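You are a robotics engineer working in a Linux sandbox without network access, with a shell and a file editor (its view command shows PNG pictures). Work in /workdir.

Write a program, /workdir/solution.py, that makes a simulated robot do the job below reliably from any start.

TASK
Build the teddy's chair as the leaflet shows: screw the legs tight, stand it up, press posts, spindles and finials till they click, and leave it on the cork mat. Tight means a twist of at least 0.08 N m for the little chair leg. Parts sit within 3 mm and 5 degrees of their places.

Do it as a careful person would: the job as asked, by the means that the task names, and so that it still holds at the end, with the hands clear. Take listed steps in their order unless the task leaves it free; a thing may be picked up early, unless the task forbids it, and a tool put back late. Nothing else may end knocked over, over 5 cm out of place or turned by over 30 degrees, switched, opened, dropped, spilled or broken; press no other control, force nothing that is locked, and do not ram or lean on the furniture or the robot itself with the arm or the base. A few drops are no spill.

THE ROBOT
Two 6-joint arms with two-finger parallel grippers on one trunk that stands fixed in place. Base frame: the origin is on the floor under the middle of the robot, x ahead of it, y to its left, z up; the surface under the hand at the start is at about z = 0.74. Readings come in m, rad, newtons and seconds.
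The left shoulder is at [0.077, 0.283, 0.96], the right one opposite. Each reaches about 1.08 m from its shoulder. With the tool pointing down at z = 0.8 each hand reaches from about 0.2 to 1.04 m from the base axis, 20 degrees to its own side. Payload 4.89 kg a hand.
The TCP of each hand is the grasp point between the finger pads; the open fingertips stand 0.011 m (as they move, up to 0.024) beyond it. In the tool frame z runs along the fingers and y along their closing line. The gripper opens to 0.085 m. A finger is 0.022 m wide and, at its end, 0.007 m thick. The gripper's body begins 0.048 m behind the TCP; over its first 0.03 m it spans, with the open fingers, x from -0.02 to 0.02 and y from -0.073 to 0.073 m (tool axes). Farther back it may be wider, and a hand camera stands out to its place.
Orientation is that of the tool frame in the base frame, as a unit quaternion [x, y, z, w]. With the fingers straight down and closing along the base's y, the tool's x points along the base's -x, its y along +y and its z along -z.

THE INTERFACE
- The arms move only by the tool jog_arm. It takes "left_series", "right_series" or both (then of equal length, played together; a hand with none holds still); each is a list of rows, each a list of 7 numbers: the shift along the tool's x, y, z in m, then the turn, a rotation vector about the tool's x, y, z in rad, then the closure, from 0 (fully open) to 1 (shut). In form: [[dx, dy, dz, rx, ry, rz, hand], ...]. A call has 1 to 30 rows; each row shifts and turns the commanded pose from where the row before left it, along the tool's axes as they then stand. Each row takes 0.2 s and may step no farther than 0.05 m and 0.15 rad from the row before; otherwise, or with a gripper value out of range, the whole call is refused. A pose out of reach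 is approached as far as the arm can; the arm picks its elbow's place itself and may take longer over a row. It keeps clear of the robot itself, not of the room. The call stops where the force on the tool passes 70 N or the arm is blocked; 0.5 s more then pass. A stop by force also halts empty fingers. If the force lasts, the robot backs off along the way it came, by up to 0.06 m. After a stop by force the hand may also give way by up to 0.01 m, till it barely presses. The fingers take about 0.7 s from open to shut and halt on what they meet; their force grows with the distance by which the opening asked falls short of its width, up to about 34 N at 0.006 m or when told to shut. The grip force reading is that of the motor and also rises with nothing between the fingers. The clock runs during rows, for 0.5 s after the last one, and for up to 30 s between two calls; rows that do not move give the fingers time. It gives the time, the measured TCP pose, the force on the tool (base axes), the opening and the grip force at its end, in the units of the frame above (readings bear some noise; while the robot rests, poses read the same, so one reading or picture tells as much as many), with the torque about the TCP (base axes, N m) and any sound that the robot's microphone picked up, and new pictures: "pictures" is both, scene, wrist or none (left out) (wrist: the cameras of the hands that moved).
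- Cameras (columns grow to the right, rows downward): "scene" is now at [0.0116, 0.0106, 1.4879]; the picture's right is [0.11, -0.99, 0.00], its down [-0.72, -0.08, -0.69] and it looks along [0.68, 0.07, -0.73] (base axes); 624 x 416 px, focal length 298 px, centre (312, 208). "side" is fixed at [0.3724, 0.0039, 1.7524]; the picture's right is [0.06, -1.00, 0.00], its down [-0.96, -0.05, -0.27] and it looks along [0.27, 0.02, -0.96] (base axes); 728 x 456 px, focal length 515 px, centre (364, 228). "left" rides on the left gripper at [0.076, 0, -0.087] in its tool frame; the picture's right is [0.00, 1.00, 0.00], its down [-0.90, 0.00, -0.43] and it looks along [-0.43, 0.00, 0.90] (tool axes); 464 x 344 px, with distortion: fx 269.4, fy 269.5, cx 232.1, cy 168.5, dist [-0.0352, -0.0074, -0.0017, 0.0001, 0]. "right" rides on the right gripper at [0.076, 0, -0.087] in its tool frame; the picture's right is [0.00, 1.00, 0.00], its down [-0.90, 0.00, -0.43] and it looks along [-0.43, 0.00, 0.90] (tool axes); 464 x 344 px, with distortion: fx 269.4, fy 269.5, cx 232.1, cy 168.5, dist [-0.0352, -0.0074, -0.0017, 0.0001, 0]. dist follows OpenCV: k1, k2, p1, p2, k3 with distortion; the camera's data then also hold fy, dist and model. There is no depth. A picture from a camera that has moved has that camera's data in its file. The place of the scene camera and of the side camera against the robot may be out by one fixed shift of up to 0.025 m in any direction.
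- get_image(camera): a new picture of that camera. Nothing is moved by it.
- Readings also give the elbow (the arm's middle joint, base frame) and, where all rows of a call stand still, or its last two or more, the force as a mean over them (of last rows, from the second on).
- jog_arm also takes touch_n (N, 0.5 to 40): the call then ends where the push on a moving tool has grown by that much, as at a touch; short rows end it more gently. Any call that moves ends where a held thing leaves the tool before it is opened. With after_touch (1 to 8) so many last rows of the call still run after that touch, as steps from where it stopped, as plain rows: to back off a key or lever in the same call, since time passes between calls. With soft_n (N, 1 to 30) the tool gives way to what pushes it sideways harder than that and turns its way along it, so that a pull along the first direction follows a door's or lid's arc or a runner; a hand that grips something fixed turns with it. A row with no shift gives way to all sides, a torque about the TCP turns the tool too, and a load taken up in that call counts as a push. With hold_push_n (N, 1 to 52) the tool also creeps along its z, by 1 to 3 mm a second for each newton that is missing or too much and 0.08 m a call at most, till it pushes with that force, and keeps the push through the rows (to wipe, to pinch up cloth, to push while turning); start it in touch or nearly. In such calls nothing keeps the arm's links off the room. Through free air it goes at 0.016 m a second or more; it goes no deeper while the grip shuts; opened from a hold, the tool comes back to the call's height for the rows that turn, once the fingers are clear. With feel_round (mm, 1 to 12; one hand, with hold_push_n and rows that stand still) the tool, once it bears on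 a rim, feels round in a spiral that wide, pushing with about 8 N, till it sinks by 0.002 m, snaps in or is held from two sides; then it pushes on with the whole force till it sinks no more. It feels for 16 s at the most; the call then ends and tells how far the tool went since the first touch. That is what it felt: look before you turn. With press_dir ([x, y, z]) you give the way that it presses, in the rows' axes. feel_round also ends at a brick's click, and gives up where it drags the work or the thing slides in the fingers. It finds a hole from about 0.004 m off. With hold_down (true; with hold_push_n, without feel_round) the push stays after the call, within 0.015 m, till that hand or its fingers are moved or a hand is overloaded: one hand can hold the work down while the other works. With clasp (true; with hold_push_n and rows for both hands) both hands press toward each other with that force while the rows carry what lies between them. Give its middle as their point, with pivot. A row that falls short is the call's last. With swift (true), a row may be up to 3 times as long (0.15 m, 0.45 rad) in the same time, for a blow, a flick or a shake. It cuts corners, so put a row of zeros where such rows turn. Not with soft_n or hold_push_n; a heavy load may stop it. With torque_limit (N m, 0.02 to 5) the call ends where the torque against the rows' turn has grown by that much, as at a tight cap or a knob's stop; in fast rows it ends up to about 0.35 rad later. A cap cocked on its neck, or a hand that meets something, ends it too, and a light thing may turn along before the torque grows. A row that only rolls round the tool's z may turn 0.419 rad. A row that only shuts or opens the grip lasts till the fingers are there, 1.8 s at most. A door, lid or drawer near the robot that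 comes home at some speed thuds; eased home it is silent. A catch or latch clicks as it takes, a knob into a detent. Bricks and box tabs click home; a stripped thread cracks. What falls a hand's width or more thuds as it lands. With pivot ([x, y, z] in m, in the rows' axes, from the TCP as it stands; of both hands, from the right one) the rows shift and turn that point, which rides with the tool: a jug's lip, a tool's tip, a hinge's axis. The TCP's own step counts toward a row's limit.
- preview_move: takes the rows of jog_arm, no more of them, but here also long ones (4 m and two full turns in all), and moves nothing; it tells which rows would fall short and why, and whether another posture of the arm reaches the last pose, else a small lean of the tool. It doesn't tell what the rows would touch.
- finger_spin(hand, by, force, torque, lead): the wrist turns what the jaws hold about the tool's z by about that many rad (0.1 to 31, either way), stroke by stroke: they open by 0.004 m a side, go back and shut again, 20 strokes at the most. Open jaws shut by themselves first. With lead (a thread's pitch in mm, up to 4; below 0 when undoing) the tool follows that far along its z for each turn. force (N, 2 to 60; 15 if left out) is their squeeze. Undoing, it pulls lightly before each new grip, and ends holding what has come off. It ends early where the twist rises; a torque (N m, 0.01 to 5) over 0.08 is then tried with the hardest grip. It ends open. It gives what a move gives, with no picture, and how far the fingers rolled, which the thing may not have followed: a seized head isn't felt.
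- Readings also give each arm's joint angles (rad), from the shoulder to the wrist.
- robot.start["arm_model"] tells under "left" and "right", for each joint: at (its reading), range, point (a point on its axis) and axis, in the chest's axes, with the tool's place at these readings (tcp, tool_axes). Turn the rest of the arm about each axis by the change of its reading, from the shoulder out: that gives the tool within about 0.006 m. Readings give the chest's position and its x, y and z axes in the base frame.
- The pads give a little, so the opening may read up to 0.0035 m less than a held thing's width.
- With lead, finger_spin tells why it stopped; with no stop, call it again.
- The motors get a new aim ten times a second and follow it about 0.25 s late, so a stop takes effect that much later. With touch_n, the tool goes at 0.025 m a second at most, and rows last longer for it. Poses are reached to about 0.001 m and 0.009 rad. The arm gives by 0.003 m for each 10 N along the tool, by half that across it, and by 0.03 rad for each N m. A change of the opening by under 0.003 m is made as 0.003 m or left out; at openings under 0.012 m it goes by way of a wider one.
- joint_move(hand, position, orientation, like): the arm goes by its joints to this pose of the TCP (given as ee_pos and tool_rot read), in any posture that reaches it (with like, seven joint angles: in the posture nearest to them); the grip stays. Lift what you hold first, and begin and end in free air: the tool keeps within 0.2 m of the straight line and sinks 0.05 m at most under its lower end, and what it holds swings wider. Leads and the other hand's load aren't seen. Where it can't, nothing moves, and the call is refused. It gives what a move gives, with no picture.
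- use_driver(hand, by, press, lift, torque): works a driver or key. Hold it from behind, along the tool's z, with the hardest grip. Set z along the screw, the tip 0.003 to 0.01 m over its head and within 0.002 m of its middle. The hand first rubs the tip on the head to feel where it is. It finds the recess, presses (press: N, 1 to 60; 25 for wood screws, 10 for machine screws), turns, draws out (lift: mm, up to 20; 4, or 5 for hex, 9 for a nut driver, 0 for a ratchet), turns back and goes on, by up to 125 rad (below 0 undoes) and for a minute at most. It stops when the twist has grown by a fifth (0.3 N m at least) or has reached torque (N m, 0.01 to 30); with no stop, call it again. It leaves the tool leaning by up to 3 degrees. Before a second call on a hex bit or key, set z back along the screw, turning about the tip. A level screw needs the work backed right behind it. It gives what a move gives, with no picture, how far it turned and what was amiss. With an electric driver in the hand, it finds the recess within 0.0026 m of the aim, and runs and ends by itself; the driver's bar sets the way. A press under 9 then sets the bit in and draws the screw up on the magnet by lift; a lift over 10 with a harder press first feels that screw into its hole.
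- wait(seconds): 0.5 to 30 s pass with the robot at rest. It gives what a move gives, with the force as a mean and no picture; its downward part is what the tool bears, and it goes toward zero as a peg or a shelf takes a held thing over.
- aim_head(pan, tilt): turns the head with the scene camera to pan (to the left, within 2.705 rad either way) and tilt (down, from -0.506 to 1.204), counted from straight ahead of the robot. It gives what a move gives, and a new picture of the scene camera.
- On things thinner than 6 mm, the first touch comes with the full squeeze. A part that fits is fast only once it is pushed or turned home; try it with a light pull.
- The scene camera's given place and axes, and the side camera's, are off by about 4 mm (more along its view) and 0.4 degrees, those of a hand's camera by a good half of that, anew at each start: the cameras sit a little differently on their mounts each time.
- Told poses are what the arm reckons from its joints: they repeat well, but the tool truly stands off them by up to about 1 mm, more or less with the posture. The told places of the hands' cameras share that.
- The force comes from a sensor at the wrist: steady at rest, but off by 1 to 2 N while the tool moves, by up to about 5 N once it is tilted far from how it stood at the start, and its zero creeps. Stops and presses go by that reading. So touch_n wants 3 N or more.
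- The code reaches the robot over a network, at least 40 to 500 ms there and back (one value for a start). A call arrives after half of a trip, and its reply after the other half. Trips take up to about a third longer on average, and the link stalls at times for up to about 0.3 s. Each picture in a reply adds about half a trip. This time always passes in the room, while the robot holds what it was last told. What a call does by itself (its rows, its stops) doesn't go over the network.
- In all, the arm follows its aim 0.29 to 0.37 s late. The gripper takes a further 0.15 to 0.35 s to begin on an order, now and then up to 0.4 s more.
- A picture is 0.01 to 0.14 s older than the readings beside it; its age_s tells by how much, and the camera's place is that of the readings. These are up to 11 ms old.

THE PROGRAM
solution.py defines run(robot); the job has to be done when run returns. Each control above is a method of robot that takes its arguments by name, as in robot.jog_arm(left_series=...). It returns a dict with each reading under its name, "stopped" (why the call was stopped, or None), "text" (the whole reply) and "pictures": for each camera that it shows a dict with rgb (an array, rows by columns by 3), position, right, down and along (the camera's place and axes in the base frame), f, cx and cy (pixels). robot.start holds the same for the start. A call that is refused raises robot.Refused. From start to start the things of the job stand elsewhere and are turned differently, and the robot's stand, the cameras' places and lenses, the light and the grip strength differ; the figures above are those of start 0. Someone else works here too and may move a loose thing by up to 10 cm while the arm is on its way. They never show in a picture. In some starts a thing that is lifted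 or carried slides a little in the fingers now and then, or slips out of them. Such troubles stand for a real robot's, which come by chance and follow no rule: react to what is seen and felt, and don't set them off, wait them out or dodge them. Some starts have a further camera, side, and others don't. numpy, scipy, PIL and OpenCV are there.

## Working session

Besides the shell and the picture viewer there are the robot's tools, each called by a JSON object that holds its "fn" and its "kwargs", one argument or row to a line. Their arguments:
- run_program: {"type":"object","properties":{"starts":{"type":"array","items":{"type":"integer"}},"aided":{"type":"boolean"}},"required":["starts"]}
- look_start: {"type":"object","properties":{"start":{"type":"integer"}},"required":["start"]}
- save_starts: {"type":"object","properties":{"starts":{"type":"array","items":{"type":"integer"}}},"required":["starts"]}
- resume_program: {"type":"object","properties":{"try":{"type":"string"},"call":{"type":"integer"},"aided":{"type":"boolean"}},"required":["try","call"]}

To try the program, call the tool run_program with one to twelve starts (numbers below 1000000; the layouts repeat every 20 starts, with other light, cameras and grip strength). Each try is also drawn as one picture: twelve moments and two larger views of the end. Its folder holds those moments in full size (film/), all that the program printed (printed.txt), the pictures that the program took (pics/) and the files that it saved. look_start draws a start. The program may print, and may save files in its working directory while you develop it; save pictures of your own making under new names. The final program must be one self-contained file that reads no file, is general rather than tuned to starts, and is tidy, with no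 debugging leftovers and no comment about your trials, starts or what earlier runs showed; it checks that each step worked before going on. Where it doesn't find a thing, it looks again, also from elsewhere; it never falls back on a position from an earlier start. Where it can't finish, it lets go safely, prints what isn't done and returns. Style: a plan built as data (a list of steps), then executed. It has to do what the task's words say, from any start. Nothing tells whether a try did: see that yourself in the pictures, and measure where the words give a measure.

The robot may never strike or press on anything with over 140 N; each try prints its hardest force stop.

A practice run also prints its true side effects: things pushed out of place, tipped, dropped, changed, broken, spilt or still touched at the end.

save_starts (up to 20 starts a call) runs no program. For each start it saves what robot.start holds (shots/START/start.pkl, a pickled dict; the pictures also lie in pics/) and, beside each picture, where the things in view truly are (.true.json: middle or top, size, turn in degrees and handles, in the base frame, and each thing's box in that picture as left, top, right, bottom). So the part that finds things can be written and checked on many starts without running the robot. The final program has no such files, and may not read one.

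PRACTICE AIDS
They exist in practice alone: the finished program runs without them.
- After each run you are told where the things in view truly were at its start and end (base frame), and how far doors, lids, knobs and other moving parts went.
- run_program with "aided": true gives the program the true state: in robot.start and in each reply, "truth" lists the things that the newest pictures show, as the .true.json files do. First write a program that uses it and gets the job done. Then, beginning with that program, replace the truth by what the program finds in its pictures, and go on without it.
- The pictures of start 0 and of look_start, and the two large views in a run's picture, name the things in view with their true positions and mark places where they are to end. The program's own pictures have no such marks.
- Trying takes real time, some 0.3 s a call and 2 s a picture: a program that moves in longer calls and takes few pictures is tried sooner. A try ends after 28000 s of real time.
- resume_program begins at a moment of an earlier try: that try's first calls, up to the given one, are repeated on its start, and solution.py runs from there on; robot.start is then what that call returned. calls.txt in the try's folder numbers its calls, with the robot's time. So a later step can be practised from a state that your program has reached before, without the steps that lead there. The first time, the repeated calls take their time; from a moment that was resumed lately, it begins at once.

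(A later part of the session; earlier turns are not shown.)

```bash
cd /workdir && cat dev/p6_handling.py
```

```text
# ---------------------------------------------------------------- getting a part into a hand

# Grip is the tool's frame in the part's; withdrawal the shift after which the way up is free.
Grasp = namedtuple("Grasp", "cost arm grip opening withdrawal")
PAD = 11 * MM
HOP = UP * 6 * MM


def across(kind, side, way, pitch=0):
    """Tool axes, in the part's frame, for a hand that comes from this side, and the width it meets."""
    ahead = way * kind.lengthwise
    closing = np.cross(-side, ahead)
    width = 2 * (kind.shape.half[0] if kind.round else kind.shape.half @ np.abs(closing))
    return np.c_[ahead, closing, -side] @ turn("y", pitch), width


def sides(kind, first, step):
    return Rotation.from_rotvec(np.radians(np.arange(0, 360, step))[:, None] * kind.lengthwise).apply(first)


def side_holds(kind, way, pitch):
    """Costs and places of the TCP, along the part and along the tool's x and z, for pads that cross it."""
    cos, sin = np.cos(np.radians(pitch)), np.sin(np.radians(abs(pitch)))
    for spot, depth in itertools.product(kind.spots - kind.middle, mm(3, 4, 5.5, 7.5, 10)):
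        tip = (depth - PAD * sin) / cos
        contact = PAD / cos + min(PAD / cos, tip / sin if pitch else 1.0)
        if min(kind.length / 2 - abs(spot) + contact / 2, contact) > 4.5 * MM:
            yield (12 * MM / depth + abs(spot) / 0.1,
                   spot + way * np.sign(pitch) * (PAD / cos - contact / 2), 0.0, tip - FINGER_REACH)


def end_holds(kind, way, pitch):
    """The same for pads that lie along one end of the part."""
    usual = kind.shape.top - kind.hold + FINGER_REACH / 2 if kind.round else 40 * MM
    for inset, aside in itertools.product((*mm(6, 14, 26), usual), mm(0, 7, -7)):
        if 4 * MM < inset < kind.length / 2 + 5 * MM:
            yield (1 + 8 * MM / inset + abs(aside) / (5 * MM),
                   way * np.sign(pitch) * (inset - kind.length / 2), aside, -FINGER_REACH / 2)


def grips_on(kind, frame):
    """Grips from above on a part that is at this frame, each with a cost and the width to be gripped."""
    top = kind.nearest_side(frame.axes[2] * [1, 1, not kind.round] + 1e-9)
    for side, way, pitch in itertools.product(sides(kind, top, 12 if kind.round else 90), (1, -1), range(-90, 91, 15)):
        axes, width = across(kind, side, way, pitch)
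        lean = 180 - Frame(axes=frame.axes @ axes).tilt
        if lean < 50 and (way > 0 or abs(pitch) < 90):
            for cost, along, x, z in (side_holds if abs(pitch) < 50 else end_holds)(kind, way, pitch):
                origin = kind.shape.centre + along * kind.lengthwise + axes @ [x, 0, z]
                yield cost + lean / 25 + min(abs(pitch), 90 - abs(pitch)) / 45, Frame(origin, axes), width


def can_meet(given, opening, taking, width):
    """Whether two hands can have these grips on a part at once, roughly square to each other."""
    return (-0.35 < taking.axes[:, 2] @ given.axes[:, 2] < 0.55
            and gap_between(given, opening, taking, width + 18 * MM) > 2 * MM)


def usual_taking(kind, given, opening):
    """The usual grip, or one a little off it, that a second hand can take while the first has this one."""
    shifts = mm([0, 0, 0], [0, 0, 4], [0, 0, 9.5]) if kind.round else np.outer((0, 7, -7, 14, -14), mm(1, 0, 0))
    facing = kind.spun("z", np.degrees(np.arctan2(*given.axes[1::-1, 2]))) if kind.round else Frame()
    grips = (facing @ like @ kind.grip.shifted(shift) for shift in shifts for like in kind.likenesses())
    return next((grip for grip in grips if can_meet(given, opening, grip, kind.width)), None)


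def passing_taking(kind, given, opening):
    """A grip across a round part that a second hand can take, and from which it can pass it back."""
    if not kind.round:
        return None
    for spot, side in itertools.product(kind.spots, sides(kind, unit(given.axes[:, 1] * [1, 1, 0]), 90)):
        axes, width = across(kind, side, -1)
        grip = Frame(spot * kind.lengthwise + side * FINGER_REACH / 2, axes)
        if can_meet(given, opening, grip, width) and usual_taking(kind, grip, width):
            return grip
    return None


def taking_grip(kind, given, opening):
    return usual_taking(kind, given, opening) or passing_taking(kind, given, opening)


def detour(kind, grip, width):
    """The cost of getting from this grip to the usual one."""
    if kind.is_usual(grip):
        return 0
    return 3 if usual_taking(kind, grip, width) else 6 if passing_taking(kind, grip, width) else 8


class Handler(Mover):
    """Takes parts up, from their slots or from wherever they have come to lie."""

    def fetch(self, part):
        """Gets the part into a hand in the usual grip, unless it turns out to be in its place."""
        for _ in range(10):
            arm = self.holder_of(part)
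            if part.fitted or arm and arm.holds_properly():
                return
            if arm and taking_grip(part.kind, arm.held.inverse(), arm.opening):
                self.hand_over(arm)
            elif arm:
                self.lay_aside(arm)
            elif part.stray:
                self.retrieve(part)
            else:
                self.pick(part)
        raise Trouble(f"a {part.kind.name} does not come to hand")

    def grip_for(self, part, frame):
        """The part's usual grip, or the opposite one where the wrist cannot turn that far."""
        if abs(self.arms[part.hand].posture(frame @ part.kind.grip).twist) < ROLL_RANGE:
            return part.kind.grip
        return Frame.level((0, 0, 0), 180) @ part.kind.grip

    def locate(self, part):
        """Looks at the part from above and gives its frame, or None if it is not there."""
        arm, kind = self.arms[part.hand], part.kind
        guess = self.frame_of(part)
        above = guess @ self.grip_for(part, guess).at_height(max(kind.shape.top + 45 * MM, 110 * MM))
        self.go(arm, arm.within_reach(above))
        view = arm.look()
        tray = self.trays[part.tray]
        fit = fit_outline([view], Model.of(TRAY, self.solids()), tray)
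        log("tray", round(fit.share, 2), (fit.frame(part.slot.origin) - tray(part.slot.origin)) / MM)
        if fit.share > 0.6:
            self.trays[part.tray] = fit.frame
        guess = self.frame_of(part)
        blinds = self.obstacles(guess.origin, [part]) + self.floors()[2:]
        fit = find_level([view], Model.of(kind.shape, blinds), guess, 6 * MM, 0 if kind.round else 6)
        log("part", kind.name, round(fit.share, 2), guess.local(fit.frame.origin) / MM, round(wrap(fit.frame.yaw - guess.yaw), 2))
        if fit.share < 0.45:
            return None
        return guess if kind.round and guess.distance_to(fit.frame) < 1.5 * MM else fit.frame

    def pick(self, part):
        """Takes a part from its slot."""
        arm, kind = self.arms[part.hand], part.kind
        arm.aim_opening(kind.width + 18 * MM)
        frame = self.locate(part)
        if frame is None:
            tray = self.trays[part.tray]
            self.find_tray(part.tray)
            if tray.distance_to(self.trays[part.tray]) < 4 * MM:
                part.stray, part.lost = self.frame_of(part), True
            return
        grip = self.grip_for(part, frame)
        arm.move(frame @ grip.at_height(max(kind.shape.top, kind.hold) + FINGER_REACH + 8 * MM), pace=0.025)
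        check(not arm.lower_to((frame @ grip).origin[2], touch=6, pace=4 * MM), f"something is in the way of a {kind.name}")
        arm.settle(frame @ grip)
        width = arm.grip(0)
        log("grip", width)
        check(abs(width - kind.width) < 2.5 * MM, f"the hand did not get a good hold of a {kind.name}")
        arm.take_hold(part, frame, grip)
        arm.slide(UP * 24 * MM, 6 * MM)

    def let_go(self, arm, part):
        top = part.kind.extent(self.frame_of(part))[1]
        arm.grip(arm.opening + 14 * MM)
        arm.load = None
        arm.slide(UP * max(top + FINGER_REACH + 12 * MM - arm.tool.origin[2], 20 * MM), 20 * MM)

    def retrieve(self, part):
        """Finds a part that has strayed and takes it up as it lies, drawing the chair aside if need be."""
        frame = self.search(part)
        home = self.seat @ part.home
        if (self.standing and np.abs(home.local(frame.origin) / [1, 1, 2]).max() < 2 * MM
                and part.kind.likest(frame, home).angle_to(home) < 6):
            part.fitted = True
            return
        grasp = self.plan_grasp(part, frame)
        if grasp:
            self.take_up(part, frame, grasp)
            return
        check(self.standing, f"a {part.kind.name} lies where no hand gets at it")
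        if not self.handles():
            self.swap_with_twin(part)
            return
        place = self.seat
        holder = self.draw_chair_aside(frame(part.kind.line()))
        frame = self.search(part)
        grasp = self.plan_grasp(part, frame)
        if grasp:
            self.take_up(part, frame, grasp)
        helper = self.other(holder)
        self.go(helper, helper.within_reach(Frame(self.trays[helper.side].origin, helper.tool.axes)
                                            .at_height(self.clear_height(helper))))
        self.carry_chair(holder, place)
        self.release_chair(holder)
        check(grasp, f"a {part.kind.name} lies where no hand gets at it")

    def swap_with_twin(self, part):
        """Lets a like part, still in its slot, take this one's turn."""
        twins = [twin for twin in self.parts if twin.kind is part.kind and not twin.fitted and not twin.stray]
        check(twins, f"a {part.kind.name} lies where no hand gets at it")
        part.slot, part.stray, twins[0].stray = twins[0].slot, None, part.stray

    def plan_grasp(self, part, frame):
        """The best way to take the part as it lies; one that the other hand can follow is best."""
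        kind, line = part.kind, frame(part.kind.line())
        centre, lengthwise = line.mean(axis=0), frame.axes @ kind.lengthwise
        floors, obstacles = self.floors(), self.obstacles(centre, [part])
        if centre[2] > self.seat.origin[2]:
            floors.append(obstacles.pop(0))
        withdrawals = [shift * lengthwise for shift in mm(0, 40, -40, 80, -80, 120, -120)]
        withdrawals = [(shift, path) for shift, path in ((shift, np.linspace(0, 1, 9)[:, None] * (shift + HOP))
                                                        for shift in withdrawals)
                       if clearance(obstacles + floors, line + np.r_[path[1:], path[-1] + COLUMN][:, None]) > 2 * MM]
        best = None
        for cost, grip, width in sorted(grips_on(kind, frame), key=lambda option: option[0]):
            if best and cost > best.cost:
                break
            tool, opening = frame @ grip, width + 12 * MM
            for arm in self.free_arms():
                if not arm.reaches(tool) or arm.room(floors, tool, opening) < 0 or arm.room(obstacles, tool, opening) < 0:
                    continue
                for shift, path in withdrawals:
                    path = np.r_[path, path[-1] + self.descent(arm, tool.shifted(path[-1]))]
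                    room = arm.room(obstacles, tool, opening, path)
                    if room > 0 and arm.reaches(tool.shifted(shift)) and arm.room(floors, tool, opening, path) >= 0:
                        total = (cost + max(0, 12 * MM - room) / (3 * MM) + np.linalg.norm(shift) / 0.03
                                 + 6 * (arm.room(self.leaflet(), tool, opening, path) < 0)
                                 + detour(kind, grip, width))
                        if not best or total < best.cost:
                            best = Grasp(total, arm, grip, opening, shift)
                        break
        if best: log("grasp", round(best.cost, 1), best.arm.side, best.grip.origin / MM, best.grip.axes[:, 2], best.withdrawal / MM, best.arm.posture(frame @ best.grip)[:2])
        return best

    def take_up(self, part, frame, grasp):
        arm, tool = grasp.arm, frame @ grasp.grip
        entry = tool.shifted(grasp.withdrawal + HOP)
        arm.aim_opening(grasp.opening)
        self.go(arm, entry.raised(45 * MM))
        arm.settle(entry.raised(45 * MM), tolerance=MM)
        check(not arm.creep_to(entry), f"something is in the way of a {part.kind.name}")
        if arm.creep_to(tool, touch=3.5, pace=2 * MM):
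            check(arm.tool.distance_to(tool) < 4 * MM, f"something is in the way of a {part.kind.name}")
            arm.slide(UP * 1.5 * MM, 2 * MM)
        else:
            arm.settle(tool)
        width = arm.grip(0)
        log("grip", width, (arm.tool.origin - tool.origin) / MM)
        check(4 * MM < width < grasp.opening - 9 * MM, f"the hand did not get a good hold of a {part.kind.name}")
        arm.take_hold(part, frame, grasp.grip)
        arm.move(entry, entry.raised(30 * MM), pace=8 * MM)

    def lay_aside(self, arm):
        """Puts what the hand holds down on the free table beside its tray."""
        part, kind = arm.load, arm.load.kind
        up = kind.nearest_side(arm.held.local(arm.held.origin - UP))
        ahead = kind.lengthwise if abs(up @ kind.lengthwise) < 0.5 else np.eye(3)[0]
        resting = Frame(axes=[ahead, np.cross(up, ahead), up])
        resting = resting.shifted(-resting(kind.shape.centre) * [1, 1, 0] - UP * kind.extent(resting)[0])
        spot = (self.trays[arm.side] @ Frame(mm(-10, arm.sign * 180, 0))).at_height(TABLE)
        solids, options = self.obstacles(spot.origin, [part]), []
        for yaw in (0, 180, 25, -25, 155, -155, 50, -50, 130, -130):
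            frame = spot.turned("z", yaw) @ resting
            tool = frame @ arm.held.inverse()
            if (arm.reaches(tool) and (kind.round or frame.tilt > 45 or arm.reaches(frame @ kind.grip))
                    and arm.room(solids, tool, 40 * MM, self.descent(arm, tool)) > 10 * MM):
                options.append((frame, tool))
        check(options, f"there is no room to put a {kind.name} down")
        frame, tool = options[0]
        self.go(arm, tool.raised(45 * MM))
        touched = arm.lower_to(tool.origin[2] - 8 * MM, pace=2.5 * MM)
        log("laid", touched, (arm.tool.origin - tool.origin) / MM)
        part.stray = frame
        self.let_go(arm, part)

    def meeting_place(self, giver, given, taking):
        """The part's frame in free air at which both hands, leaning toward each other, reach it."""
        taker, kind = self.other(giver), giver.load.kind
        down, leftward = (unit(given.axes[:, 2] + sign * taking.axes[:, 2]) for sign in (1, -1))
        leftward *= -giver.sign
        upright = Frame(axes=[np.cross(down, leftward), leftward, -down])
        upright = upright.shifted(-upright((given.origin + taking.origin) / 2))
        first, last = self.trays["left"].origin, self.mat.origin * [1, 0, 0] - mm(60, 0, 0)
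        for share, yaw in itertools.product(np.linspace(0, 1, 9), (0, 20, -20, 40, -40)):
            frame = Frame.level(first + share * (last - first), yaw).at_height(self.skyline() + 0.11) @ upright
            if (giver.reaches(frame @ given) and taker.reaches(frame @ taking, ROLL_RANGE - 35)
                    and taker.reaches((frame @ taking).backed(0.12))):
                return frame
        raise Trouble(f"the hands cannot meet to pass a {kind.name}")

    def hand_over(self, giver):
        """The other hand looks at the part in this one and takes it over."""
        part, kind, taker = giver.load, giver.load.kind, self.other(giver)
        given = giver.held.inverse()
        grip = taking_grip(kind, given, giver.opening)
        frame = self.meeting_place(giver, given, grip)
        self.go(giver, frame @ given)
        away = max(-grip.local(kind.line())[:, 2].min(), 0) + FINGER_REACH + 45 * MM
        views = []
        taker.aim_opening(FULL_OPENING)
        for yaw in (-35, 35):
            taker.travel((frame @ grip).backed(away).turned("z", yaw), 0.0)
            views.append(taker.look())
        self.examine(giver, views)
        frame, grip = giver.tool @ giver.held, taking_grip(kind, giver.held.inverse(), giver.opening)
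        check(grip, f"a {kind.name} has slid too far to be passed on")
        taker.aim_opening(max(kind.width, 15 * MM) + 18 * MM)
        taker.travel((frame @ grip).backed(away), 0.0)
        taker.move((frame @ grip).backed(away - 25 * MM), pace=0.015)
        taker.settle((frame @ grip).backed(away - 25 * MM))
        check(not taker.creep_to(frame @ grip), f"something is in the way of a {kind.name}")
        taker.settle(frame @ grip)
        width = taker.grip(0)
        log("taken", width, taker.reading("force"), giver.reading("force"))
        check(4 * MM < width and (abs(width - kind.width) < 3 * MM or not kind.is_usual(grip)),
              f"the hand did not get a good hold of a {kind.name}")
        giver.load = None
        taker.take_hold(part, frame, grip)
        giver.grip(giver.opening + 14 * MM)
        giver.back_off(max(-given.local(kind.line())[:, 2].min(), 0) + 60 * MM)

    def examine(self, arm, views):
        """Finds how the part sits in this hand, from the other hand's views."""
        kind, tool = arm.load.kind, arm.tool
        fingers = [(FINGER, tool @ Frame([0, side * (arm.opening / 2 + 4 * MM), 0])) for side in (1, -1)]
        model = Model.of(kind.shape, fingers)
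        pad = tool @ Frame(UP * 16 * MM)
        frames = [pad.turned("y", pitch) @ pad.inverse() @ tool @ arm.held for pitch in range(-12, 13, 3)]
        shifts = grid(*(3 * MM + 18 * MM * kind.lengthwise), step=1.5 * MM) @ frames[4].axes.T
        frame, _ = search_outline(views, model, frames, shifts)
        fit = fit_outline(views, model, frame, range(5 if kind.round else 6), (2.5, 1.5, 1, 1))
        log("examined", round(fit.share, 2), frames[4].local(fit.frame.origin) / MM, frames[4].angle_to(fit.frame)); true_part(arm.load, fit.frame)
        check(fit.share > 0.4, f"a {kind.name} is not seen well in the hand")
        arm.held = tool.inverse() @ fit.frame
```

```bash
cd /workdir && cat dev/p7_fitting.py dev/p8_job.py
```

```text
# ---------------------------------------------------------------- fitting a part

STROKE = 2.8
THREAD_TURN, THREAD_DEPTH = 25.1, 4 * MM
SNAP_DEPTH = 2 * MM


class Fitter(Handler):
    """Puts parts on the chair."""

    def tool_at_home(self, part):
        return self.seat @ part.home @ self.arms[part.hand].held.inverse()

    def follow_load(self, arm, view):
        """Sees how the part now sits in the fingers."""
        kind, frame = arm.load.kind, view.tool @ arm.held
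        if kind is LEG:
            fit = fit_outline([view], Model.of(LEG_COLLAR_SHAPE), frame, SHIFT, (2.5, 1.5, 1))
            log("collar", fit.share, (fit.frame.origin - frame.origin) / MM)
            frame = fit.frame if fit.share > 0.5 else frame
        elif not kind.round:
            model = Model.of(kind.shape)
            frame, _ = search_outline([view], model, [frame], grid(24 * MM, 0, 0, step=MM) @ frame.axes.T)
            fit = fit_outline([view], model, frame, (0, 1, 4, 5), (3, 1.5, 1))
            log("held", round(fit.share, 2), fit.shares, arm.held.origin / MM, (view.tool @ arm.held).local(fit.frame.origin) / MM, fit.frame.angle_to(frame))
            check(fit.share > 0.45, f"a {kind.name} does not sit well in the hand")
            if kind is ARMREST:
                frame = fit_outline([view], Model.of(kind.shape, groups=slice(2, 4)), fit.frame, SHIFT, (1, 0.8)).frame
            else:
                slide = (view.tool @ arm.held).local(fit.frame.origin) * [1, 0, 0]
                frame = view.tool @ arm.held @ Frame(slide * (abs(slide[0]) > 1.5 * MM))
        arm.held = view.tool.inverse() @ frame
        truth(arm)

    def bring(self, part):
        """Holds the part a little over its place, with both freshly seen."""
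        arm = self.arms[part.hand]
        for _ in range(2):
            self.go(arm, arm.within_reach(self.tool_at_home(part).raised(part.kind.lead + 22 * MM)))
            view = arm.look()
            if self.follow_seat(arm, view):
                break
        else:
            raise Trouble("the seat is not seen well enough")
        self.follow_load(arm, view)
        above = self.tool_at_home(part).raised(part.kind.lead + 5 * MM)
        arm.move(above.raised(10 * MM), pace=0.02)
        arm.settle(above.raised(10 * MM), arm.held.origin, MM)
        if not arm.lower_to(above.origin[2], pace=3 * MM):
            arm.settle(above, arm.held.origin, 0.35 * MM if part.kind is LEG else 0.6 * MM, tries=8)

    def set_in(self, part, rest):
        """Brings the part and lowers it until it rests about so high over its place."""
        arm = self.arms[part.hand]
        self.bring(part)
        home = self.tool_at_home(part).origin[2]
        free = arm.reading("force")[2]
        touched = arm.lower_to(home - 3 * MM)
        log("touch", touched, (arm.tool.origin - self.tool_at_home(part).origin) / MM)
        if touched and arm.tool.origin[2] > home + rest + 2.5 * MM:
            arm.play([arm.row()] * 6, hold_push_n=8, feel_round=3)
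            log("felt", (arm.tool.origin - self.tool_at_home(part).origin) / MM)
        if not touched or arm.tool.origin[2] > home + rest + 2.5 * MM:
            if part.kind.round:
                self.gauge(part)
            raise Trouble(f"a {part.kind.name} did not go in")
        return free

    def gauge(self, part):
        """Touches down beside the part's place, to feel how far it sticks out of the fingers."""
        arm = self.arms[part.hand]
        place = self.seat @ part.home
        inward = self.seat.axes @ unit(part.home.origin * ([0, -1, 0] if part.kind is FINIAL else [-1, -1, 0]))
        arm.slide(UP * (part.kind.lead + 6 * MM), 6 * MM)
        arm.slide(inward * 16 * MM, 6 * MM)
        if arm.lower_to(self.tool_at_home(part).origin[2] - 8 * MM):
            slide = arm.tool(arm.held.origin)[2] + part.kind.shape.bottom - place.origin[2]
            log("gauge", slide / MM)
            if abs(slide) > 1.5 * MM:
                arm.held = arm.held.raised(slide)

    def take_by_leg(self, arm, leg, yaw):
        """Grips a leg of the upturned chair, with the tool so turned against the seat."""
        grip = Frame(leg.home(LEG.grip.origin), pointing_down(yaw))
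        arm.aim_opening(45 * MM)
        self.go(arm, arm.within_reach((self.seat @ grip).raised(85 * MM)))
        check(self.follow_seat(arm, arm.look()), "the seat has moved")
        arm.move((self.seat @ grip).raised(70 * MM), pace=0.025)
        check(not arm.creep_to(self.seat @ grip, touch=6), "something is in the way of a leg")
        arm.settle(self.seat @ grip)
        return abs(arm.grip(0) - LEG.width) < 2.5 * MM

    def screw_in(self, part):
        """Turns a leg in, stroke by stroke, until the twist stops the hand."""
        self.fetch(part)
        arm, turned = self.arms[part.hand], 0.0
        if part.fitted:
            held = self.take_by_leg(arm, part, 0)
        else:
            self.set_in(part, THREAD_DEPTH)
            part.fitted, arm.load, held = True, None, True
        home = self.seat @ part.home @ LEG.grip
        for _ in range(9):
            if not held:
                part.stray, part.fitted, part.lost = self.frame_of(part), False, True
                raise Trouble("a leg did not stay in its hole")
            start = arm.roll
            tight = arm.play(arm.rolling(STROKE - start), hold_push_n=9, torque_limit=0.16)["stopped"]
            turned += arm.roll - start
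            log("turned", round(turned, 2), (arm.tool.origin - home.origin) / MM, arm.reading("ft_torque"), tight)
            if tight and arm.tool.origin[2] < home.origin[2] + 2 * MM:
                return self.let_go(arm, part)
            arm.grip(30 * MM)
            arm.play(arm.rolling(-STROKE - arm.roll))
            rise = THREAD_DEPTH * max(0, 1 - turned / THREAD_TURN)
            arm.settle(Frame(home.origin + UP * rise, pointing_down(arm.tool.yaw)))
            held = abs(arm.grip(0) - LEG.width) < 2.5 * MM
        raise Trouble("a leg did not come tight")

    def press_in(self, part):
        """Presses the part until it clicks: by the grip, then with shut fingers on its top."""
        self.fetch(part)
        arm, clicks = self.arms[part.hand], self.body.clicks
        if not part.fitted:
            free = self.set_in(part, SNAP_DEPTH)
            self.press(arm, (13, 21), clicks, free)
            part.fitted = True
            self.let_go(arm, part)
        if self.body.clicks == clicks:
            top = part.home @ part.kind.grip.at_height(part.kind.shape.top + FINGER_REACH)
            arm.aim_opening(40 * MM)
            self.go(arm, arm.within_reach((self.seat @ top).raised(16 * MM)))
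            check(self.follow_seat(arm, arm.look()), "the chair has moved")
            top = self.seat @ top
            arm.grip(0)
            arm.move(top.raised(8 * MM))
            arm.settle(top.raised(8 * MM))
            free = arm.reading("force")[2]
            if not arm.lower_to(top.origin[2] - 4 * MM):
                part.stray, part.fitted, part.lost = self.frame_of(part), False, True
                raise Trouble(f"a {part.kind.name} is not in its place")
            self.press(arm, (25, 33, 42, 52), clicks, free)
            arm.slide(UP * 20 * MM, 10 * MM)
        check(self.body.clicks > clicks, f"a {part.kind.name} did not click")

    def press(self, arm, forces, clicks, free):
        for force in forces:
            if self.body.clicks > clicks:
                break
            arm.push(force)
            log("push", force, arm.tool.origin / MM, arm.reading("force"))
        arm.ease_off(free)

    def thread_on(self, part):
        """Lowers an armrest over its back post, aiming through its hole, and onto its arm post."""
        self.fetch(part)
        if part.fitted:
            return
        arm = self.arms[part.hand]
        self.bring(part)
        post = self.seat @ part.home @ Frame(BIG_HOLE - UP * ARMREST_HEIGHT)

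        def over(height, aside=(0, 0)):
            return post @ Frame([*aside, height] - BIG_HOLE) @ arm.held.inverse()

        def height():
            return post.local(arm.tool(hole))[2]

        hole = arm.held(BIG_HOLE)
        arm.lower_to(over(140 * MM).origin[2], touch=3)
        view = arm.look()
        self.follow_load(arm, view)
        hole = arm.held(BIG_HOLE)
        peg = Model.of(POST_HEAD_SHAPE, [(ARMREST_SHAPE, view.tool @ arm.held)])
        fit = fit_outline([view], peg, post, SHIFT, (1.5, 1, 0.8))
        log("peg", round(fit.share, 2), post.local(fit.frame.origin) / MM)
        if fit.share > 0.6 and post.distance_to(fit.frame) < 1.5 * MM:
            post = fit.frame
        arm.lower_to(over(RAIL_HEIGHT + 3 * MM).origin[2], touch=3)
        angles = np.radians(np.arange(0, 360, 60))
        for aside in [(0, 0), (0, 0), *0.6 * MM * np.c_[np.cos(angles), np.sin(angles)]]:
            arm.settle(over(RAIL_HEIGHT + 2.5 * MM, aside), hole, 0.25 * MM, tries=10)
            free, blocked = arm.upward_force(), False
            while height() > RAIL_HEIGHT - 2.5 * MM and not blocked:
                blocked = arm.upward_force(0.8 * MM) - free > 1.2
                trace("step", post.local(arm.tool(hole)) / MM)
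            log("thread", post.local(arm.tool(hole)) / MM, blocked)
            if not blocked:
                break
            arm.slide(UP * 2.5 * MM, 3 * MM)
        check(not blocked, "an armrest does not pass over its post")
        for _ in range(3):
            arm.lower_to(over(ARMREST_HEIGHT - 3 * MM).origin[2], touch=3, pace=2 * MM)
            log("down", post.local(arm.tool(hole)) / MM, arm.reading("force")[2] - free)
            if height() < ARMREST_HEIGHT + 2 * MM:
                break
        check(height() < ARMREST_HEIGHT + 2 * MM, "an armrest did not go down onto its posts")
        self.press(arm, (8,), self.body.clicks, free)
        part.fitted = True
        self.let_go(arm, part)

    def lay_on(self, part):
        """Sets the top rail onto the posts and spindles."""
        self.fetch(part)
        if part.fitted:
            return
        arm = self.arms[part.hand]
        free = self.set_in(part, 0.0)
        self.press(arm, (10,), self.body.clicks, free)
        part.fitted = True
        self.let_go(arm, part)


# ---------------------------------------------------------------- moving the whole chair

ELBOW_UP = [0.0, 0.0, 0.0, 1.8, 1.8, 1.57, 0.0]
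HAND_LEVEL = [0.0, 0.0, 0.0, 2.0, 0.4, -1.57, 1.57]
LEVEL_STATION = np.array([0.55, 0.35, PARKING_HEIGHT])
SEAT_EDGE = mm(45, 0, -9)


class Job(Fitter):
    """Moves and turns the chair, looks it over, and puts things right after trouble."""

    def draw_near(self):
        """Brings the seat nearer where the left arm could not work at all of its holes."""
        arm, place = self.left, self.seat
        far = min(self.parts[:4], key=lambda leg: arm.spare_reach(place(leg.home.origin)))
        hover = place @ far.home @ LEG.grip.raised(LEG.lead + 25 * MM)
        shift = arm.within_reach(hover, 12 * MM).origin - hover.origin
        if np.linalg.norm(shift) < 3 * MM:
            return
        check(self.take_by_leg(arm, self.parts[0], 40), "the hand did not get a good hold of a leg")
        self.carry_chair(arm, self.seat.shifted(shift), 8 * MM)
        self.release_chair(arm)

    def border(self, chair, shifts=np.zeros((1, 3))):
        """How far within the mat's edge the feet of the standing chair are, so shifted."""
        feet = self.mat.local(chair(LEG_HOLES) + shifts[:, None])[..., :2]
        return (MAT_SIZE / 2 - np.abs(feet)).min(axis=(1, 2))

    def standing_place(self):
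        """Where on the mat both arms reach the standing chair, its back toward the robot."""
        shifts = grid(60 * MM, 60 * MM, 0, step=5 * MM)
        places = []
        for yaw in range(145, 190, 5):
            chair = Frame.level(self.mat.origin + UP * (LEG_SHAPE.top + SEAT_THICKNESS), yaw)
            spare = np.min([self.arms[part.hand].spare_reach(
                chair(part.home.origin) + UP * (part.kind.hold + part.kind.lead + 22 * MM) + shifts)
                for part in self.parts[4:]], axis=0)
            merit = self.border(chair, shifts) + 3 * np.minimum(spare - 14 * MM, 0) - abs(yaw - 165) * 0.2 * MM
            places.append((merit.max(), chair.shifted(shifts[np.argmax(merit)])))
        return max(places, key=lambda place: place[0])[1]

    def lift_by_leg(self, hanging):
        """The right hand takes the upturned chair by a front leg and brings it to this frame."""
        arm, options = self.right, []
        for leg, side, change in itertools.product(self.parts[0:3:2], (90, -90), (0, -360)):
            yaw = np.degrees(np.arctan2(*leg.home.origin[1::-1])) + side
            change += (hanging.yaw - self.seat.yaw) % 360
            grip = Frame(leg.home(LEG.grip.origin), pointing_down(yaw))
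            start, end = (arm.posture(seat @ grip) for seat in (self.seat, hanging))
            twists = start.twist, start.twist + change + wrap(end.twist - start.twist - change)
            options.append((np.abs(twists).max() + 180 * (min(start.spare, end.spare) < 10 * MM), leg, yaw, change))
        worst, leg, yaw, change = min(options, key=lambda option: option[0])
        log("hang", worst, yaw, change)
        check(self.take_by_leg(arm, leg, yaw), "the hand did not get a good hold of a leg")
        self.left.swing_to(Frame(LEVEL_STATION, pointing_down(-20, 90) @ turn("z", 90)), HAND_LEVEL)
        self.lift_chair(arm, 30 * MM)
        start = self.seat.at_height(hanging.origin[2])
        arm.move(*[Frame.level(start.origin + share * (hanging.origin - start.origin), start.yaw + share * change)
                   @ arm.held.inverse() for share in np.linspace(0, 1, 7)], pace=0.025)

    def stand_up(self):
        """The right hand lifts the chair by a leg; the left takes the seat's edge and turns it over."""
        left, right = self.left, self.right
        if not self.standing:
            chair = self.standing_place()
            hanging = chair.at_height(0.88)
            self.lift_by_leg(hanging)
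            edge = Frame(hanging(SEAT_EDGE), pointing_down(chair.yaw - 180, 90) @ turn("z", 90))
            left.aim_opening(60 * MM)
            left.move(edge.backed(0.1).at_height(PARKING_HEIGHT), edge.backed(0.1))
            left.look(); truth()
            check(not right.is_empty, "the right hand lost the chair")
            left.move(edge, pace=0.02)
            check(abs(left.grip(0) - SEAT_THICKNESS) < 2.5 * MM, "the left hand did not get hold of the seat")
            log("grip", left.opening, left.reading("force"), right.reading("force")); truth()
            left.has_chair, left.held, right.has_chair = True, edge.inverse() @ hanging @ OTHER_FACE, False
            right.grip(45 * MM)
            right.back_off(80 * MM)
            self.park(right)
            left.move(edge.at_height(0.93), pace=0.02)
            left.play([left.row(spin=(0, 0, np.pi / 20))] * 20)
            log("rolled", left.opening); truth()
            above = (chair @ left.held.inverse()).raised(10 * MM)
            left.move(above, pace=0.02)
            left.settle(above, tolerance=MM)
            self.standing = True
            self.lower_chair(left, chair)
            self.release_chair(left)
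            self.swing_upright(left)
        self.find_seat(right)

    def swing_upright(self, arm):
        """Brings the level hand back to its usual posture."""
        rolled = 90 * np.sign(arm.tool.axes[2, 1] * (pointing_down(0, 90) @ turn("z", 90))[2, 1])
        arm.move(arm.tool.at_height(max(PARKING_HEIGHT, self.skyline() + 0.1)),
                 Frame(LEVEL_STATION, pointing_down(-20, 90) @ turn("z", rolled)))
        arm.swing_to(Frame([0.5, 0.5, PARKING_HEIGHT], pointing_down()), ELBOW_UP)

    def inspect(self):
        self.find_seat(self.left)
        self.park(self.left)
        truth()

    def recover(self):
        """Takes stock after trouble, and gets the hands clear, keeping only a rod that is well held."""
        for arm in sorted(self.arms.values(), key=lambda arm: bool(arm.load or arm.has_chair)):
            part = arm.load
            arm.rest()
            if part and arm.is_empty:
                part.stray, part.lost, arm.load = self.frame_of(part), True, None
            if arm.has_chair and not arm.is_empty:
                arm.lower_to(TABLE, pace=3 * MM)
            arm.has_chair = False
            if not arm.load and arm.closure > 0.99:
                arm.grip(arm.opening + 14 * MM)
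            if abs(arm.tool.tilt - 90) < 20:
                arm.back_off(90 * MM)
                self.swing_upright(arm)
            elif not arm.load and arm.tool.tilt < 170:
                arm.back_off(70 * MM)
            if self.seat and self.clear_height(arm) > arm.tool.origin[2]:
                arm.move(arm.tool.raised(20 * MM), arm.within_reach(arm.tool.at_height(self.clear_height(arm))), pace=0.015)
        for arm in self.arms.values():
            if arm.load and not (arm.holds_properly() and not arm.load.kind.stands):
                self.lay_aside(arm)


# ---------------------------------------------------------------- the plan

Step = namedtuple("Step", "name action arguments")
ATTEMPTS = 7


def make_plan(job):
    ways = {LEG: ("screw in", job.screw_in), ARMREST: ("put on", job.thread_on), RAIL: ("put on", job.lay_on)}
    fitting = []
    for number, part in enumerate(job.parts, 1):
        verb, action = ways.get(part.kind, ("press in", job.press_in))
        fitting.append(Step(f"{verb} part {number} ({part.kind.name})", action, (part,)))
    return [
        Step("find the mat and the trays", job.survey, ()),
        Step("set up the right camera", job.calibrate, ("right",)),
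        Step("find the right tray", job.find_tray, ("right",)),
        Step("set up the left camera", job.calibrate, ("left",)),
        Step("find the left tray", job.find_tray, ("left",)),
        fitting[0],
        Step("bring the seat within reach", job.draw_near, ()),
        *fitting[1:4],
        Step("stand the chair up", job.stand_up, ()),
        *fitting[4:],
        Step("look the chair over", job.inspect, ()),
    ]


def carry_out(job, step):
    for attempt in range(ATTEMPTS):
        try:
            if attempt:
                job.recover()
            step.action(*step.arguments)
            return True
        except Trouble as trouble:
            print(f"{step.name}: {trouble}")
            log("TROUBLE"); truth(wide=True)
    return False


def run(robot):
    job = Job(robot)
    plan = make_plan(job)
    start = restore(job)
    for index, step in enumerate(plan):
        if index < start: continue
        DEV["index"] = index
        log("STEP", index, step.name)
        if not carry_out(job, step):
            print("Not done:", "; ".join(step.name for step in plan[index:]))
            return
        checkpoint(index + 1)
        if index >= DEV.get("last", 99): return
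    print("The chair is built and stands on the mat.")
```

```bash
cd /workdir && cat dev/devtools.py dev/off.py tmp/tail.py tmp/s1.py dev/cases.py dev/show.sh
```

```text
import pickle, time
np.set_printoptions(precision=2, suppress=True, linewidth=250, legacy="1.25")
DEV = {"job": None, "calls": 0, "truth": [], "t0": time.time()}
_print = print
def note(*a): _print(*a, file=open("log.txt", "a"))
def print(*a, **k):
    _print(*a, **k)
    if not k: note(*a)
def log(*a):
    j = DEV["job"]
    note(f"#{DEV['calls']} t={j.body.readings['time_s']}", *a)
def trace(*a):
    print(f"#{DEV['calls']}", *a, file=open("trace.txt", "a"))
def _c(t): return np.array(t.get("centre", t.get("top")))
def truth(arm=None, wide=False):
    j = DEV["job"]
    if "truth" not in j.body.robot.start: return
    if arm is not None:
        f = arm.tool @ arm.held; sh = arm.load.kind.shape
        c = f([0, 0, (sh.top + sh.bottom + (8 * MM if arm.load.kind is RAIL else 0)) / 2])
        near = [t for t in DEV["truth"] if np.linalg.norm(_c(t) - c) < 0.04 and t["name"].split()[-1] == arm.load.kind.name.split()[-1]]
        seat = [t for t in DEV["truth"] if "seat" in t["name"]]
        note("    TRUEHELD", [((_c(t) - c) @ arm.tool.axes / MM, t.get("tilt")) for t in near], "seat", [((_c(t) - j.seat.origin) / MM, round(wrap(t["yaw"] + 90 - j.seat.yaw, 180), 1), t.get("tilt")) for t in seat])
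        return
    r = j.body.do("get_image", camera="scene")
    c = j.seat.origin
    note("    TRUE", [(t["name"].split()[-1], [int(round(v*1000)) for v in _c(t)], t["yaw"], t.get("tilt")) for t in r["truth"] if wide or (np.hypot(*(_c(t)-c)[:2]) < 0.15 and (j.parts[-1].fitted or t["name"].split()[-1] in ("seat", "mat")))])
_do = Body.do
def _counted(self, control, **kw):
    DEV["calls"] += 1
    r = _do(self, control, **kw)
    if r.get("truth"): DEV["truth"] = r["truth"]
    for l in r["text"].split("\n"):
        if any(w in l.lower() for w in ("sound", "click", "thud", "crack", "heard", "slid", "left the")): log("TEXT", l[:200])
    return r
Body.do = _counted
_look = Arm.look
def _saved(self, *a, **k):
    v = _look(self, *a, **k)
    pickle.dump({"side": self.side, "picture": self.body.readings["pictures"][self.side], "tool": (self.tool.origin, self.tool.axes), "mount": (self.mount.origin, self.mount.axes), "opening": self.opening, "truth": DEV["truth"], "tag": DEV.get("tag"), "state": _state()}, open(f"v{DEV['calls']:04d}.pkl", "wb"))
    return v
Arm.look = _saved
def _plain(x):
    if isinstance(x, Frame): return ("F", x.origin.tolist(), x.axes.tolist())
    if isinstance(x, np.ndarray): return ("A", x.tolist())
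    if isinstance(x, Part): return ("P", DEV["job"].parts.index(x))
    if isinstance(x, dict): return {k: _plain(v) for k, v in x.items()}
    if isinstance(x, list): return [_plain(v) for v in x]
    if isinstance(x, (np.floating, np.integer, np.bool_)): return x.item()
    return x
def _back(x):
    if isinstance(x, tuple) and x and x[0] == "F": return Frame(x[1], x[2])
    if isinstance(x, tuple) and x and x[0] == "A": return np.array(x[1])
    if isinstance(x, tuple) and x and x[0] == "P": return DEV["job"].parts[x[1]]
    if isinstance(x, dict): return {k: _back(v) for k, v in x.items()}
    if isinstance(x, list): return [_back(v) for v in x]
    return x
def _true_of(part, near=None):
    j = DEV["job"]
    word = {"short post": "arm post"}.get(part.kind.name, part.kind.name)
    T = [t for t in DEV["truth"] if word in t["name"]]
    others = [j.frame_of(p)(p.kind.shape.centre) for p in j.parts if p.kind is part.kind and p is not part]
    return [t for t in T if all(np.linalg.norm(_c(t) - o) > 0.012 for o in others)]
def true_part(part, frame):
    c = frame(part.kind.shape.centre + UP * 4 * MM * (part.kind is RAIL))
    note("    TRUEPART", [((_c(t) - c) / MM, t["yaw"], t.get("tilt")) for t in _true_of(part) if np.linalg.norm(_c(t) - c) < 0.05], "mine", c / MM, frame.axes @ part.kind.lengthwise, round(frame.tilt))
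def dev_find(self, part):
    """all lookouts for the record, then the truth as the candidate"""
    seen = []
    if DEV.get("collect", True):
        for point, arm, place in self.lookouts():
            arm.aim_opening(FULL_OPENING); self.go(arm, place); DEV["tag"] = ("wide", self.parts.index(part)); arm.look(); DEV["tag"] = None
            seen += _true_of(part)
    self.body.do("get_image", camera="scene"); seen += _true_of(part)
    check(seen, "DEV: not in any view")
    t = seen[0]; kind = part.kind
    note("    TRUELOST", self.parts.index(part), t)
    if kind.round:
        tilt = t["tilt"] if kind is not LEG else 180 - t["tilt"]
        options = [Frame(axes=turn("z", t["yaw"] + a) @ turn("y", tilt)) for a in (0, 90, 180, 270)]
    else:
        options = [Frame(axes=turn("z", t["yaw"] + a) @ turn(ax, b * t["tilt"])) for a in (0, 90) for ax in "xy" for b in (1, -1)]
    options = [f.shifted(_c(t) - f(kind.shape.centre + UP * 4 * MM * (kind is RAIL))) for f in options]
    arm, places = self.vantages(part, options[0]); arm.aim_opening(FULL_OPENING); self.go(arm, places[0]); v = arm.look()
    return search_outline([v], Model.of(kind.shape), options, grid(2 * MM, 2 * MM, 0, step=MM))[0]
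_lay = Handler.lay_aside
def _laid(self, arm):
    DEV["laid"] = arm.load; _lay(self, arm)
Handler.lay_aside = _laid
_travel = Arm.travel
def _dropping(self, target, height):
    """DEV["drops"]: part index -> share of the way to the chair at which the hand lets go"""
    j = DEV["job"]; k = j.parts.index(self.load) if self.load else None
    if k not in DEV.get("drops", {}) or not self.holds_properly(): return _travel(self, target, height)
    share = DEV["drops"].pop(k); DEV["laid"] = None
    stops = [self.tool, self.within_reach(self.tool.at_height(height)), self.within_reach(target.at_height(height)), target]
    rows = sum((self.rows(a, b) for a, b in zip(stops, stops[1:])), [])
    n = min(len(rows), int(share * (len(rows) + 1)))
    opened = 1 - (self.opening + 0.012) / 0.085
    rows = (rows + [self.row()] * 4)[:n + 4]
    rows = rows[:max(n - 1, 0)] + [r[:6] + [opened] for r in rows[max(n - 1, 0):]]
    log("INJECT", k, share, n)
    for first in range(0, len(rows), 30): self.body.do("jog_arm", **{self.side + "_series": rows[first:first + 30]})
    self.body.do("jog_arm", **{self.side + "_series": [self.row()]})
    raise Trouble("DEV drop")
Arm.travel = _dropping
def _fields(o, skip): return {k: _plain(v) for k, v in vars(o).items() if k not in skip}
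def _state():
    j = DEV["job"]
    return {"job": _fields(j, ("body", "left", "right", "arms", "parts")), "left": _fields(j.left, ("body",)), "right": _fields(j.right, ("body",)),
            "parts": [_fields(p, ("kind", "slot", "home", "tray")) for p in j.parts]}
def _load(job, state):
    DEV["job"] = job
    for o, d in [(job, state["job"]), (job.left, state["left"]), (job.right, state["right"]), *zip(job.parts, state["parts"])]:
        for k, v in d.items(): setattr(o, k, _back(v))
def checkpoint(index):
    open(f"state_{DEV['calls']:04d}.txt", "w").write(repr((DEV["calls"], index, _state())))
def restore(job):
    DEV["job"] = job
    if "setup" in DEV: DEV["setup"](job)
    if STATE is None: return 0
    DEV["calls"], index, state = STATE
    _load(job, state)
    return index
# offline helpers
import sys,glob,pickle,time
sys.path.insert(0,'/workdir/dev')
exec(''.join(open(f).read() for f in sorted(glob.glob('/workdir/dev/p[1-3]*.py'))))
from vis import sheet, load, load0
np.set_printoptions(precision=2, suppress=True, linewidth=220)
def log(*a): print(*a)
MOUNT0={'left':Frame(CAMERA_PLACE+mm(-0.08,-0.63,0.09),CAMERA_AXES@Rotation.from_rotvec(np.radians([.22,.11,.24])).as_matrix()),
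        'right':Frame(CAMERA_PLACE+mm(.32,-.57,-1.5),CAMERA_AXES@Rotation.from_rotvec(np.radians([.14,.26,-.02])).as_matrix())}
def V(run,n,mount0=False):
    d=pickle.load(open(glob.glob(f'/workdir/runs/{run}/v{int(n):04d}.pkl')[0],'rb'))
    v=View(d['picture'],Frame(*d['tool']),MOUNT0[d['side']] if mount0 else Frame(*d['mount']),d['opening']); v.side=d['side']; v.n=n
    return v
def V0(f):
    p=load0('/workdir/runs/'+f); return View(p)
def draw(view,items,sc=3,box=None,flip=None):
    im=cv2.resize(np.clip(view.rgb[...,::-1],0,255).astype(np.uint8),None,fx=sc,fy=sc,interpolation=cv2.INTER_CUBIC)
    allp=[]
    for model,frame,*col in items:
        for e in model.outline(frame,view.camera.origin):
            P=frame(e.points); px=(view.project(P)+0.5)*sc-0.5; allp.append(px)
            for q,s in zip(px,view.shows(P)):
                cv2.circle(im,(int(q[0]*16),int(q[1]*16)),14,(col[0] if col else (0,255,0)) if s else (0,0,255),-1,cv2.LINE_AA,4)
    if box=='auto':
        a=np.concatenate(allp); lo=np.maximum(a.min(0)-40,0).astype(int); hi=(a.max(0)+40).astype(int); im=im[lo[1]:hi[1],lo[0]:hi[0]]
    if flip or (flip is None and view.tool is not None): im=im[::-1,::-1]
    return np.ascontiguousarray(im)

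def ortho(v,f,xr,yr,res=0.3,z=0):
    x,y=np.meshgrid(np.arange(*xr,res),np.arange(yr[1],yr[0],-res)); P=f(np.stack([x,y,0*x+z],-1)*MM)
    im=np.clip(v.colours(P)[...,::-1],0,255).astype(np.uint8).copy(); ov=im.copy()
    for g in range(int(np.ceil(xr[0]/10))*10,xr[1],10): u=int((g-xr[0])/res); cv2.line(ov,(u,0),(u,im.shape[0]),(255,255,0)); cv2.putText(im,str(g),(u-8,10),0,.3,(255,255,255))
    for g in range(int(np.ceil(yr[0]/10))*10,yr[1],10): u=int((yr[1]-g)/res); cv2.line(ov,(0,u),(im.shape[1],u),(255,255,0)); cv2.putText(im,str(g),(0,u+3),0,.3,(255,255,255))
    return cv2.addWeighted(im,.85,ov,.15,0)

def M(shape,*blinds): return Model([(shape,Frame())],blinds)
def at(h): return Frame([h[0],h[1],0])
def D(run,n): return pickle.load(open(glob.glob(f'/workdir/runs/{run}/v{int(n):04d}.pkl')[0],'rb'))
def F(x): return Frame(x[1],x[2])
def printed(run): return open((glob.glob(f'/workdir/runs/{run}/log.txt')+glob.glob(f'/workdir/runs/{run}/printed.txt'))[0]).read().split('\n')
def J(run,n):
    """a Job with the state saved in a view, for offline planning"""
    g=globals(); exec(''.join(open(f).read() for f in sorted(glob.glob('/workdir/dev/p[4-9]*.py'))),g)
    d=D(run,n)
    class R: pass
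    r=R(); r.start={'time_s':0}
    for s,sg in (('left',1),('right',-1)):
        r.start.update({s+'_gripper_width':0.085,s+'_ee_pos':[0.5,0.5*sg,1.08],s+'_tool_rot':[0,1,0,0]})
    j=Job(r)
    def back(x):
        if isinstance(x,tuple) and x and x[0]=='F': return Frame(x[1],x[2])
        if isinstance(x,tuple) and x and x[0]=='A': return np.array(x[1])
        if isinstance(x,tuple) and x and x[0]=='P': return j.parts[x[1]]
        if isinstance(x,dict): return {k:back(v) for k,v in x.items()}
        return x
    st=d['state']
    for o,dd in [(j,st['job']),(j.left,st['left']),(j.right,st['right']),*zip(j.parts,st['parts'])]:
        for k,v in dd.items(): setattr(o,k,back(v))
    return j
def true_part(*a): pass
def trace(*a): pass
def _setup(job):
    import zlib
    seed = zlib.crc32(np.asarray(job.body.robot.start["pictures"]["scene"]["rgb"]).tobytes()) + 1
    rng = np.random.default_rng(seed)
    DEV["drops"] = {int(k): float(rng.uniform(0.05, 0.95)) for k in rng.choice(16, 4, replace=False)}
    note("DROPS", DEV["drops"])
DEV["setup"] = _setup
exec(open('/workdir/dev/off.py').read())
C=pickle.load(open('/workdir/tmp/cases.pkl','rb'))
def log(*a):
    if a[0]=='lead': L.append(a)
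for i in (map(int,sys.argv[1:]) if sys.argv[1:] else range(len(C))):
    rn,k,ns,t=C[i]; L=[]
    if t['centre'][2]<0.5: continue
    j=J(rn,ns[0]); part=j.parts[k]; kind=part.kind; t0=time.time()
    scans=[Scan(V(rn,n),kind,j.solids([part]),j.seat_solid(),j.floors()[1:]) for n in ns]
    fits=sightings(scans,[j.seat_solid(),*j.floors()],[j.seat_solid(),*j.solids([part]),*j.floors()[2:]])
    c=np.array(t['centre'])
    print(i,kind.name,f'{time.time()-t0:.0f}s',[(float(l[1]),l[4],float(l[5]),np.round((f.frame(kind.shape.centre)-c)/MM)) for l,f in zip(L,fits)],flush=True)
import glob,pickle,re,ast,numpy as np
def cases(pattern='runs/02[2-9]_start*'):
    """lost-part cases: first group of wide views for each loss, with the true centre and a good close fit if any"""
    out=[]
    for run in sorted(glob.glob('/workdir/'+pattern)):
        try: L=open(run+'/log.txt').read().split('\n')
        except OSError: continue
        files=sorted(glob.glob(run+'/v*.pkl')); wide=[]
        for f in files:
            d=pickle.load(open(f,'rb'))
            if d['tag']: wide.append((int(f[-8:-4]),d['tag'][1]))
        groups=[]
        for n,k in wide:
            if groups and groups[-1][0]==k and n-groups[-1][1][-1]<5: groups[-1][1].append(n)
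            else: groups.append((k,[n]))
        last=0; seen=set()
        for i,l in enumerate(L):
            m=re.match(r'#(\d+)',l)
            if m: last=int(m.group(1))
            if 'TRUELOST' in l:
                k=int(l.split()[1]); t=ast.literal_eval(l[l.index('{'):])
                g=[g for g in groups if g[0]==k and g[1][0]>=last]
                key=(k,tuple(np.round(t['centre'],2)))
                if g and key not in seen:
                    seen.add(key); out.append((run.split('/')[-1],k,g[0][1],t))
    return out
if __name__=='__main__':
    C=cases(); pickle.dump(C,open('/workdir/tmp/cases.pkl','wb'))
    for i,c in enumerate(C): print(i,c[0],c[1],c[2][0],len(c[2]),c[3]['name'],c[3]['centre'],c[3]['yaw'],c[3]['tilt'])
#!/bin/bash
cd /workdir; d=${1:-$(ls -d runs/* | tail -1)}; echo $d; sed 's/array(//g; s/, tilt 0.00//g; s/np.float64//g; s/frame=//; s/ mm, / /g; s/  */ /g; s/; the commanded pose.*//' $d/log.txt | cut -c1-${2:-260}
```

```bash
cd /workdir && ls runs | sed 's/_start.*//' | uniq -c | tr '\n' ' '; echo; ls runs/022_start0 | grep -v '^v0\|^v1\|^state' ; grep -l "lost what it held" runs/0{1,2}*/log.txt runs/0{1,2}*/printed.txt 2>/dev/null | wc -l; for d in runs/01[5-9]_* runs/02*; do f=$d/log.txt; [ -f $f ] || f=$d/printed.txt; grep -H "left the\|find seat\|^#[0-9]* t=[0-9.]* tray [lr]" $f | sed 's/array(//g; s/, tilt 0.00//g; s/np.float64//g; s/frame=//; s/ mm, / /g; s/  */ /g' | grep "left the" | cut -c1-220; done | head -60
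```

```text
      1 002       1 003       1 004       1 005       1 006       1 007       1 008       1 009       1 010       4 011       1 012       1 013       1 014       1 015       1 016       1 017       4 018      12 019       1 020       1 021      12 022 
calls.txt
film
film.png
log.txt
pics
printed.txt
solution.py
trace.txt
18
runs/017_start0/printed.txt:#651 t=1039.3 TEXT stopped in row 15 (right hand): the held thing left the tool; the commanded pose is now the measured one
runs/018_start2/printed.txt:#478 t=1051.8 TEXT stopped in row 1 (left hand): the held thing left the tool; the commanded pose is now the measured one
runs/019_start11/log.txt:#321 t=752.4 TEXT stopped in row 14 (right hand): the held thing left the tool; the commanded pose is now the measured one
runs/019_start14/log.txt:#430 t=840.1 TEXT stopped in row 12 (right hand): the held thing left the tool; the commanded pose is now the measured one
runs/019_start8/log.txt:#179 t=355.0 TEXT stopped in row 5 (left hand): the held thing left the tool; the commanded pose is now the measured one
runs/019_start9/log.txt:#264 t=626.9 TEXT stopped in row 7 (right hand): the held thing left the tool; the commanded pose is now the measured one
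runs/019_start9/log.txt:#292 t=689.1 TEXT stopped in row 22 (right hand): the held thing left the tool; the commanded pose is now the measured one
runs/022_start0/log.txt:#422 t=889.1 TEXT stopped in row 11 (right hand): the held thing left the tool; the commanded pose is now the measured one
runs/022_start11/log.txt:#183 t=442.2 TEXT stopped in row 1 (left hand): the held thing left the tool; the commanded pose is now the measured one
runs/022_start6/log.txt:#394 t=856.6 TEXT stopped in row 12 (left hand): the held thing left the tool; the commanded pose is now the measured one
runs/022_start9/log.txt:#42 t=106.3 TEXT stopped in row 5 (left hand): the held thing left the tool; the commanded pose is now the measured one
```

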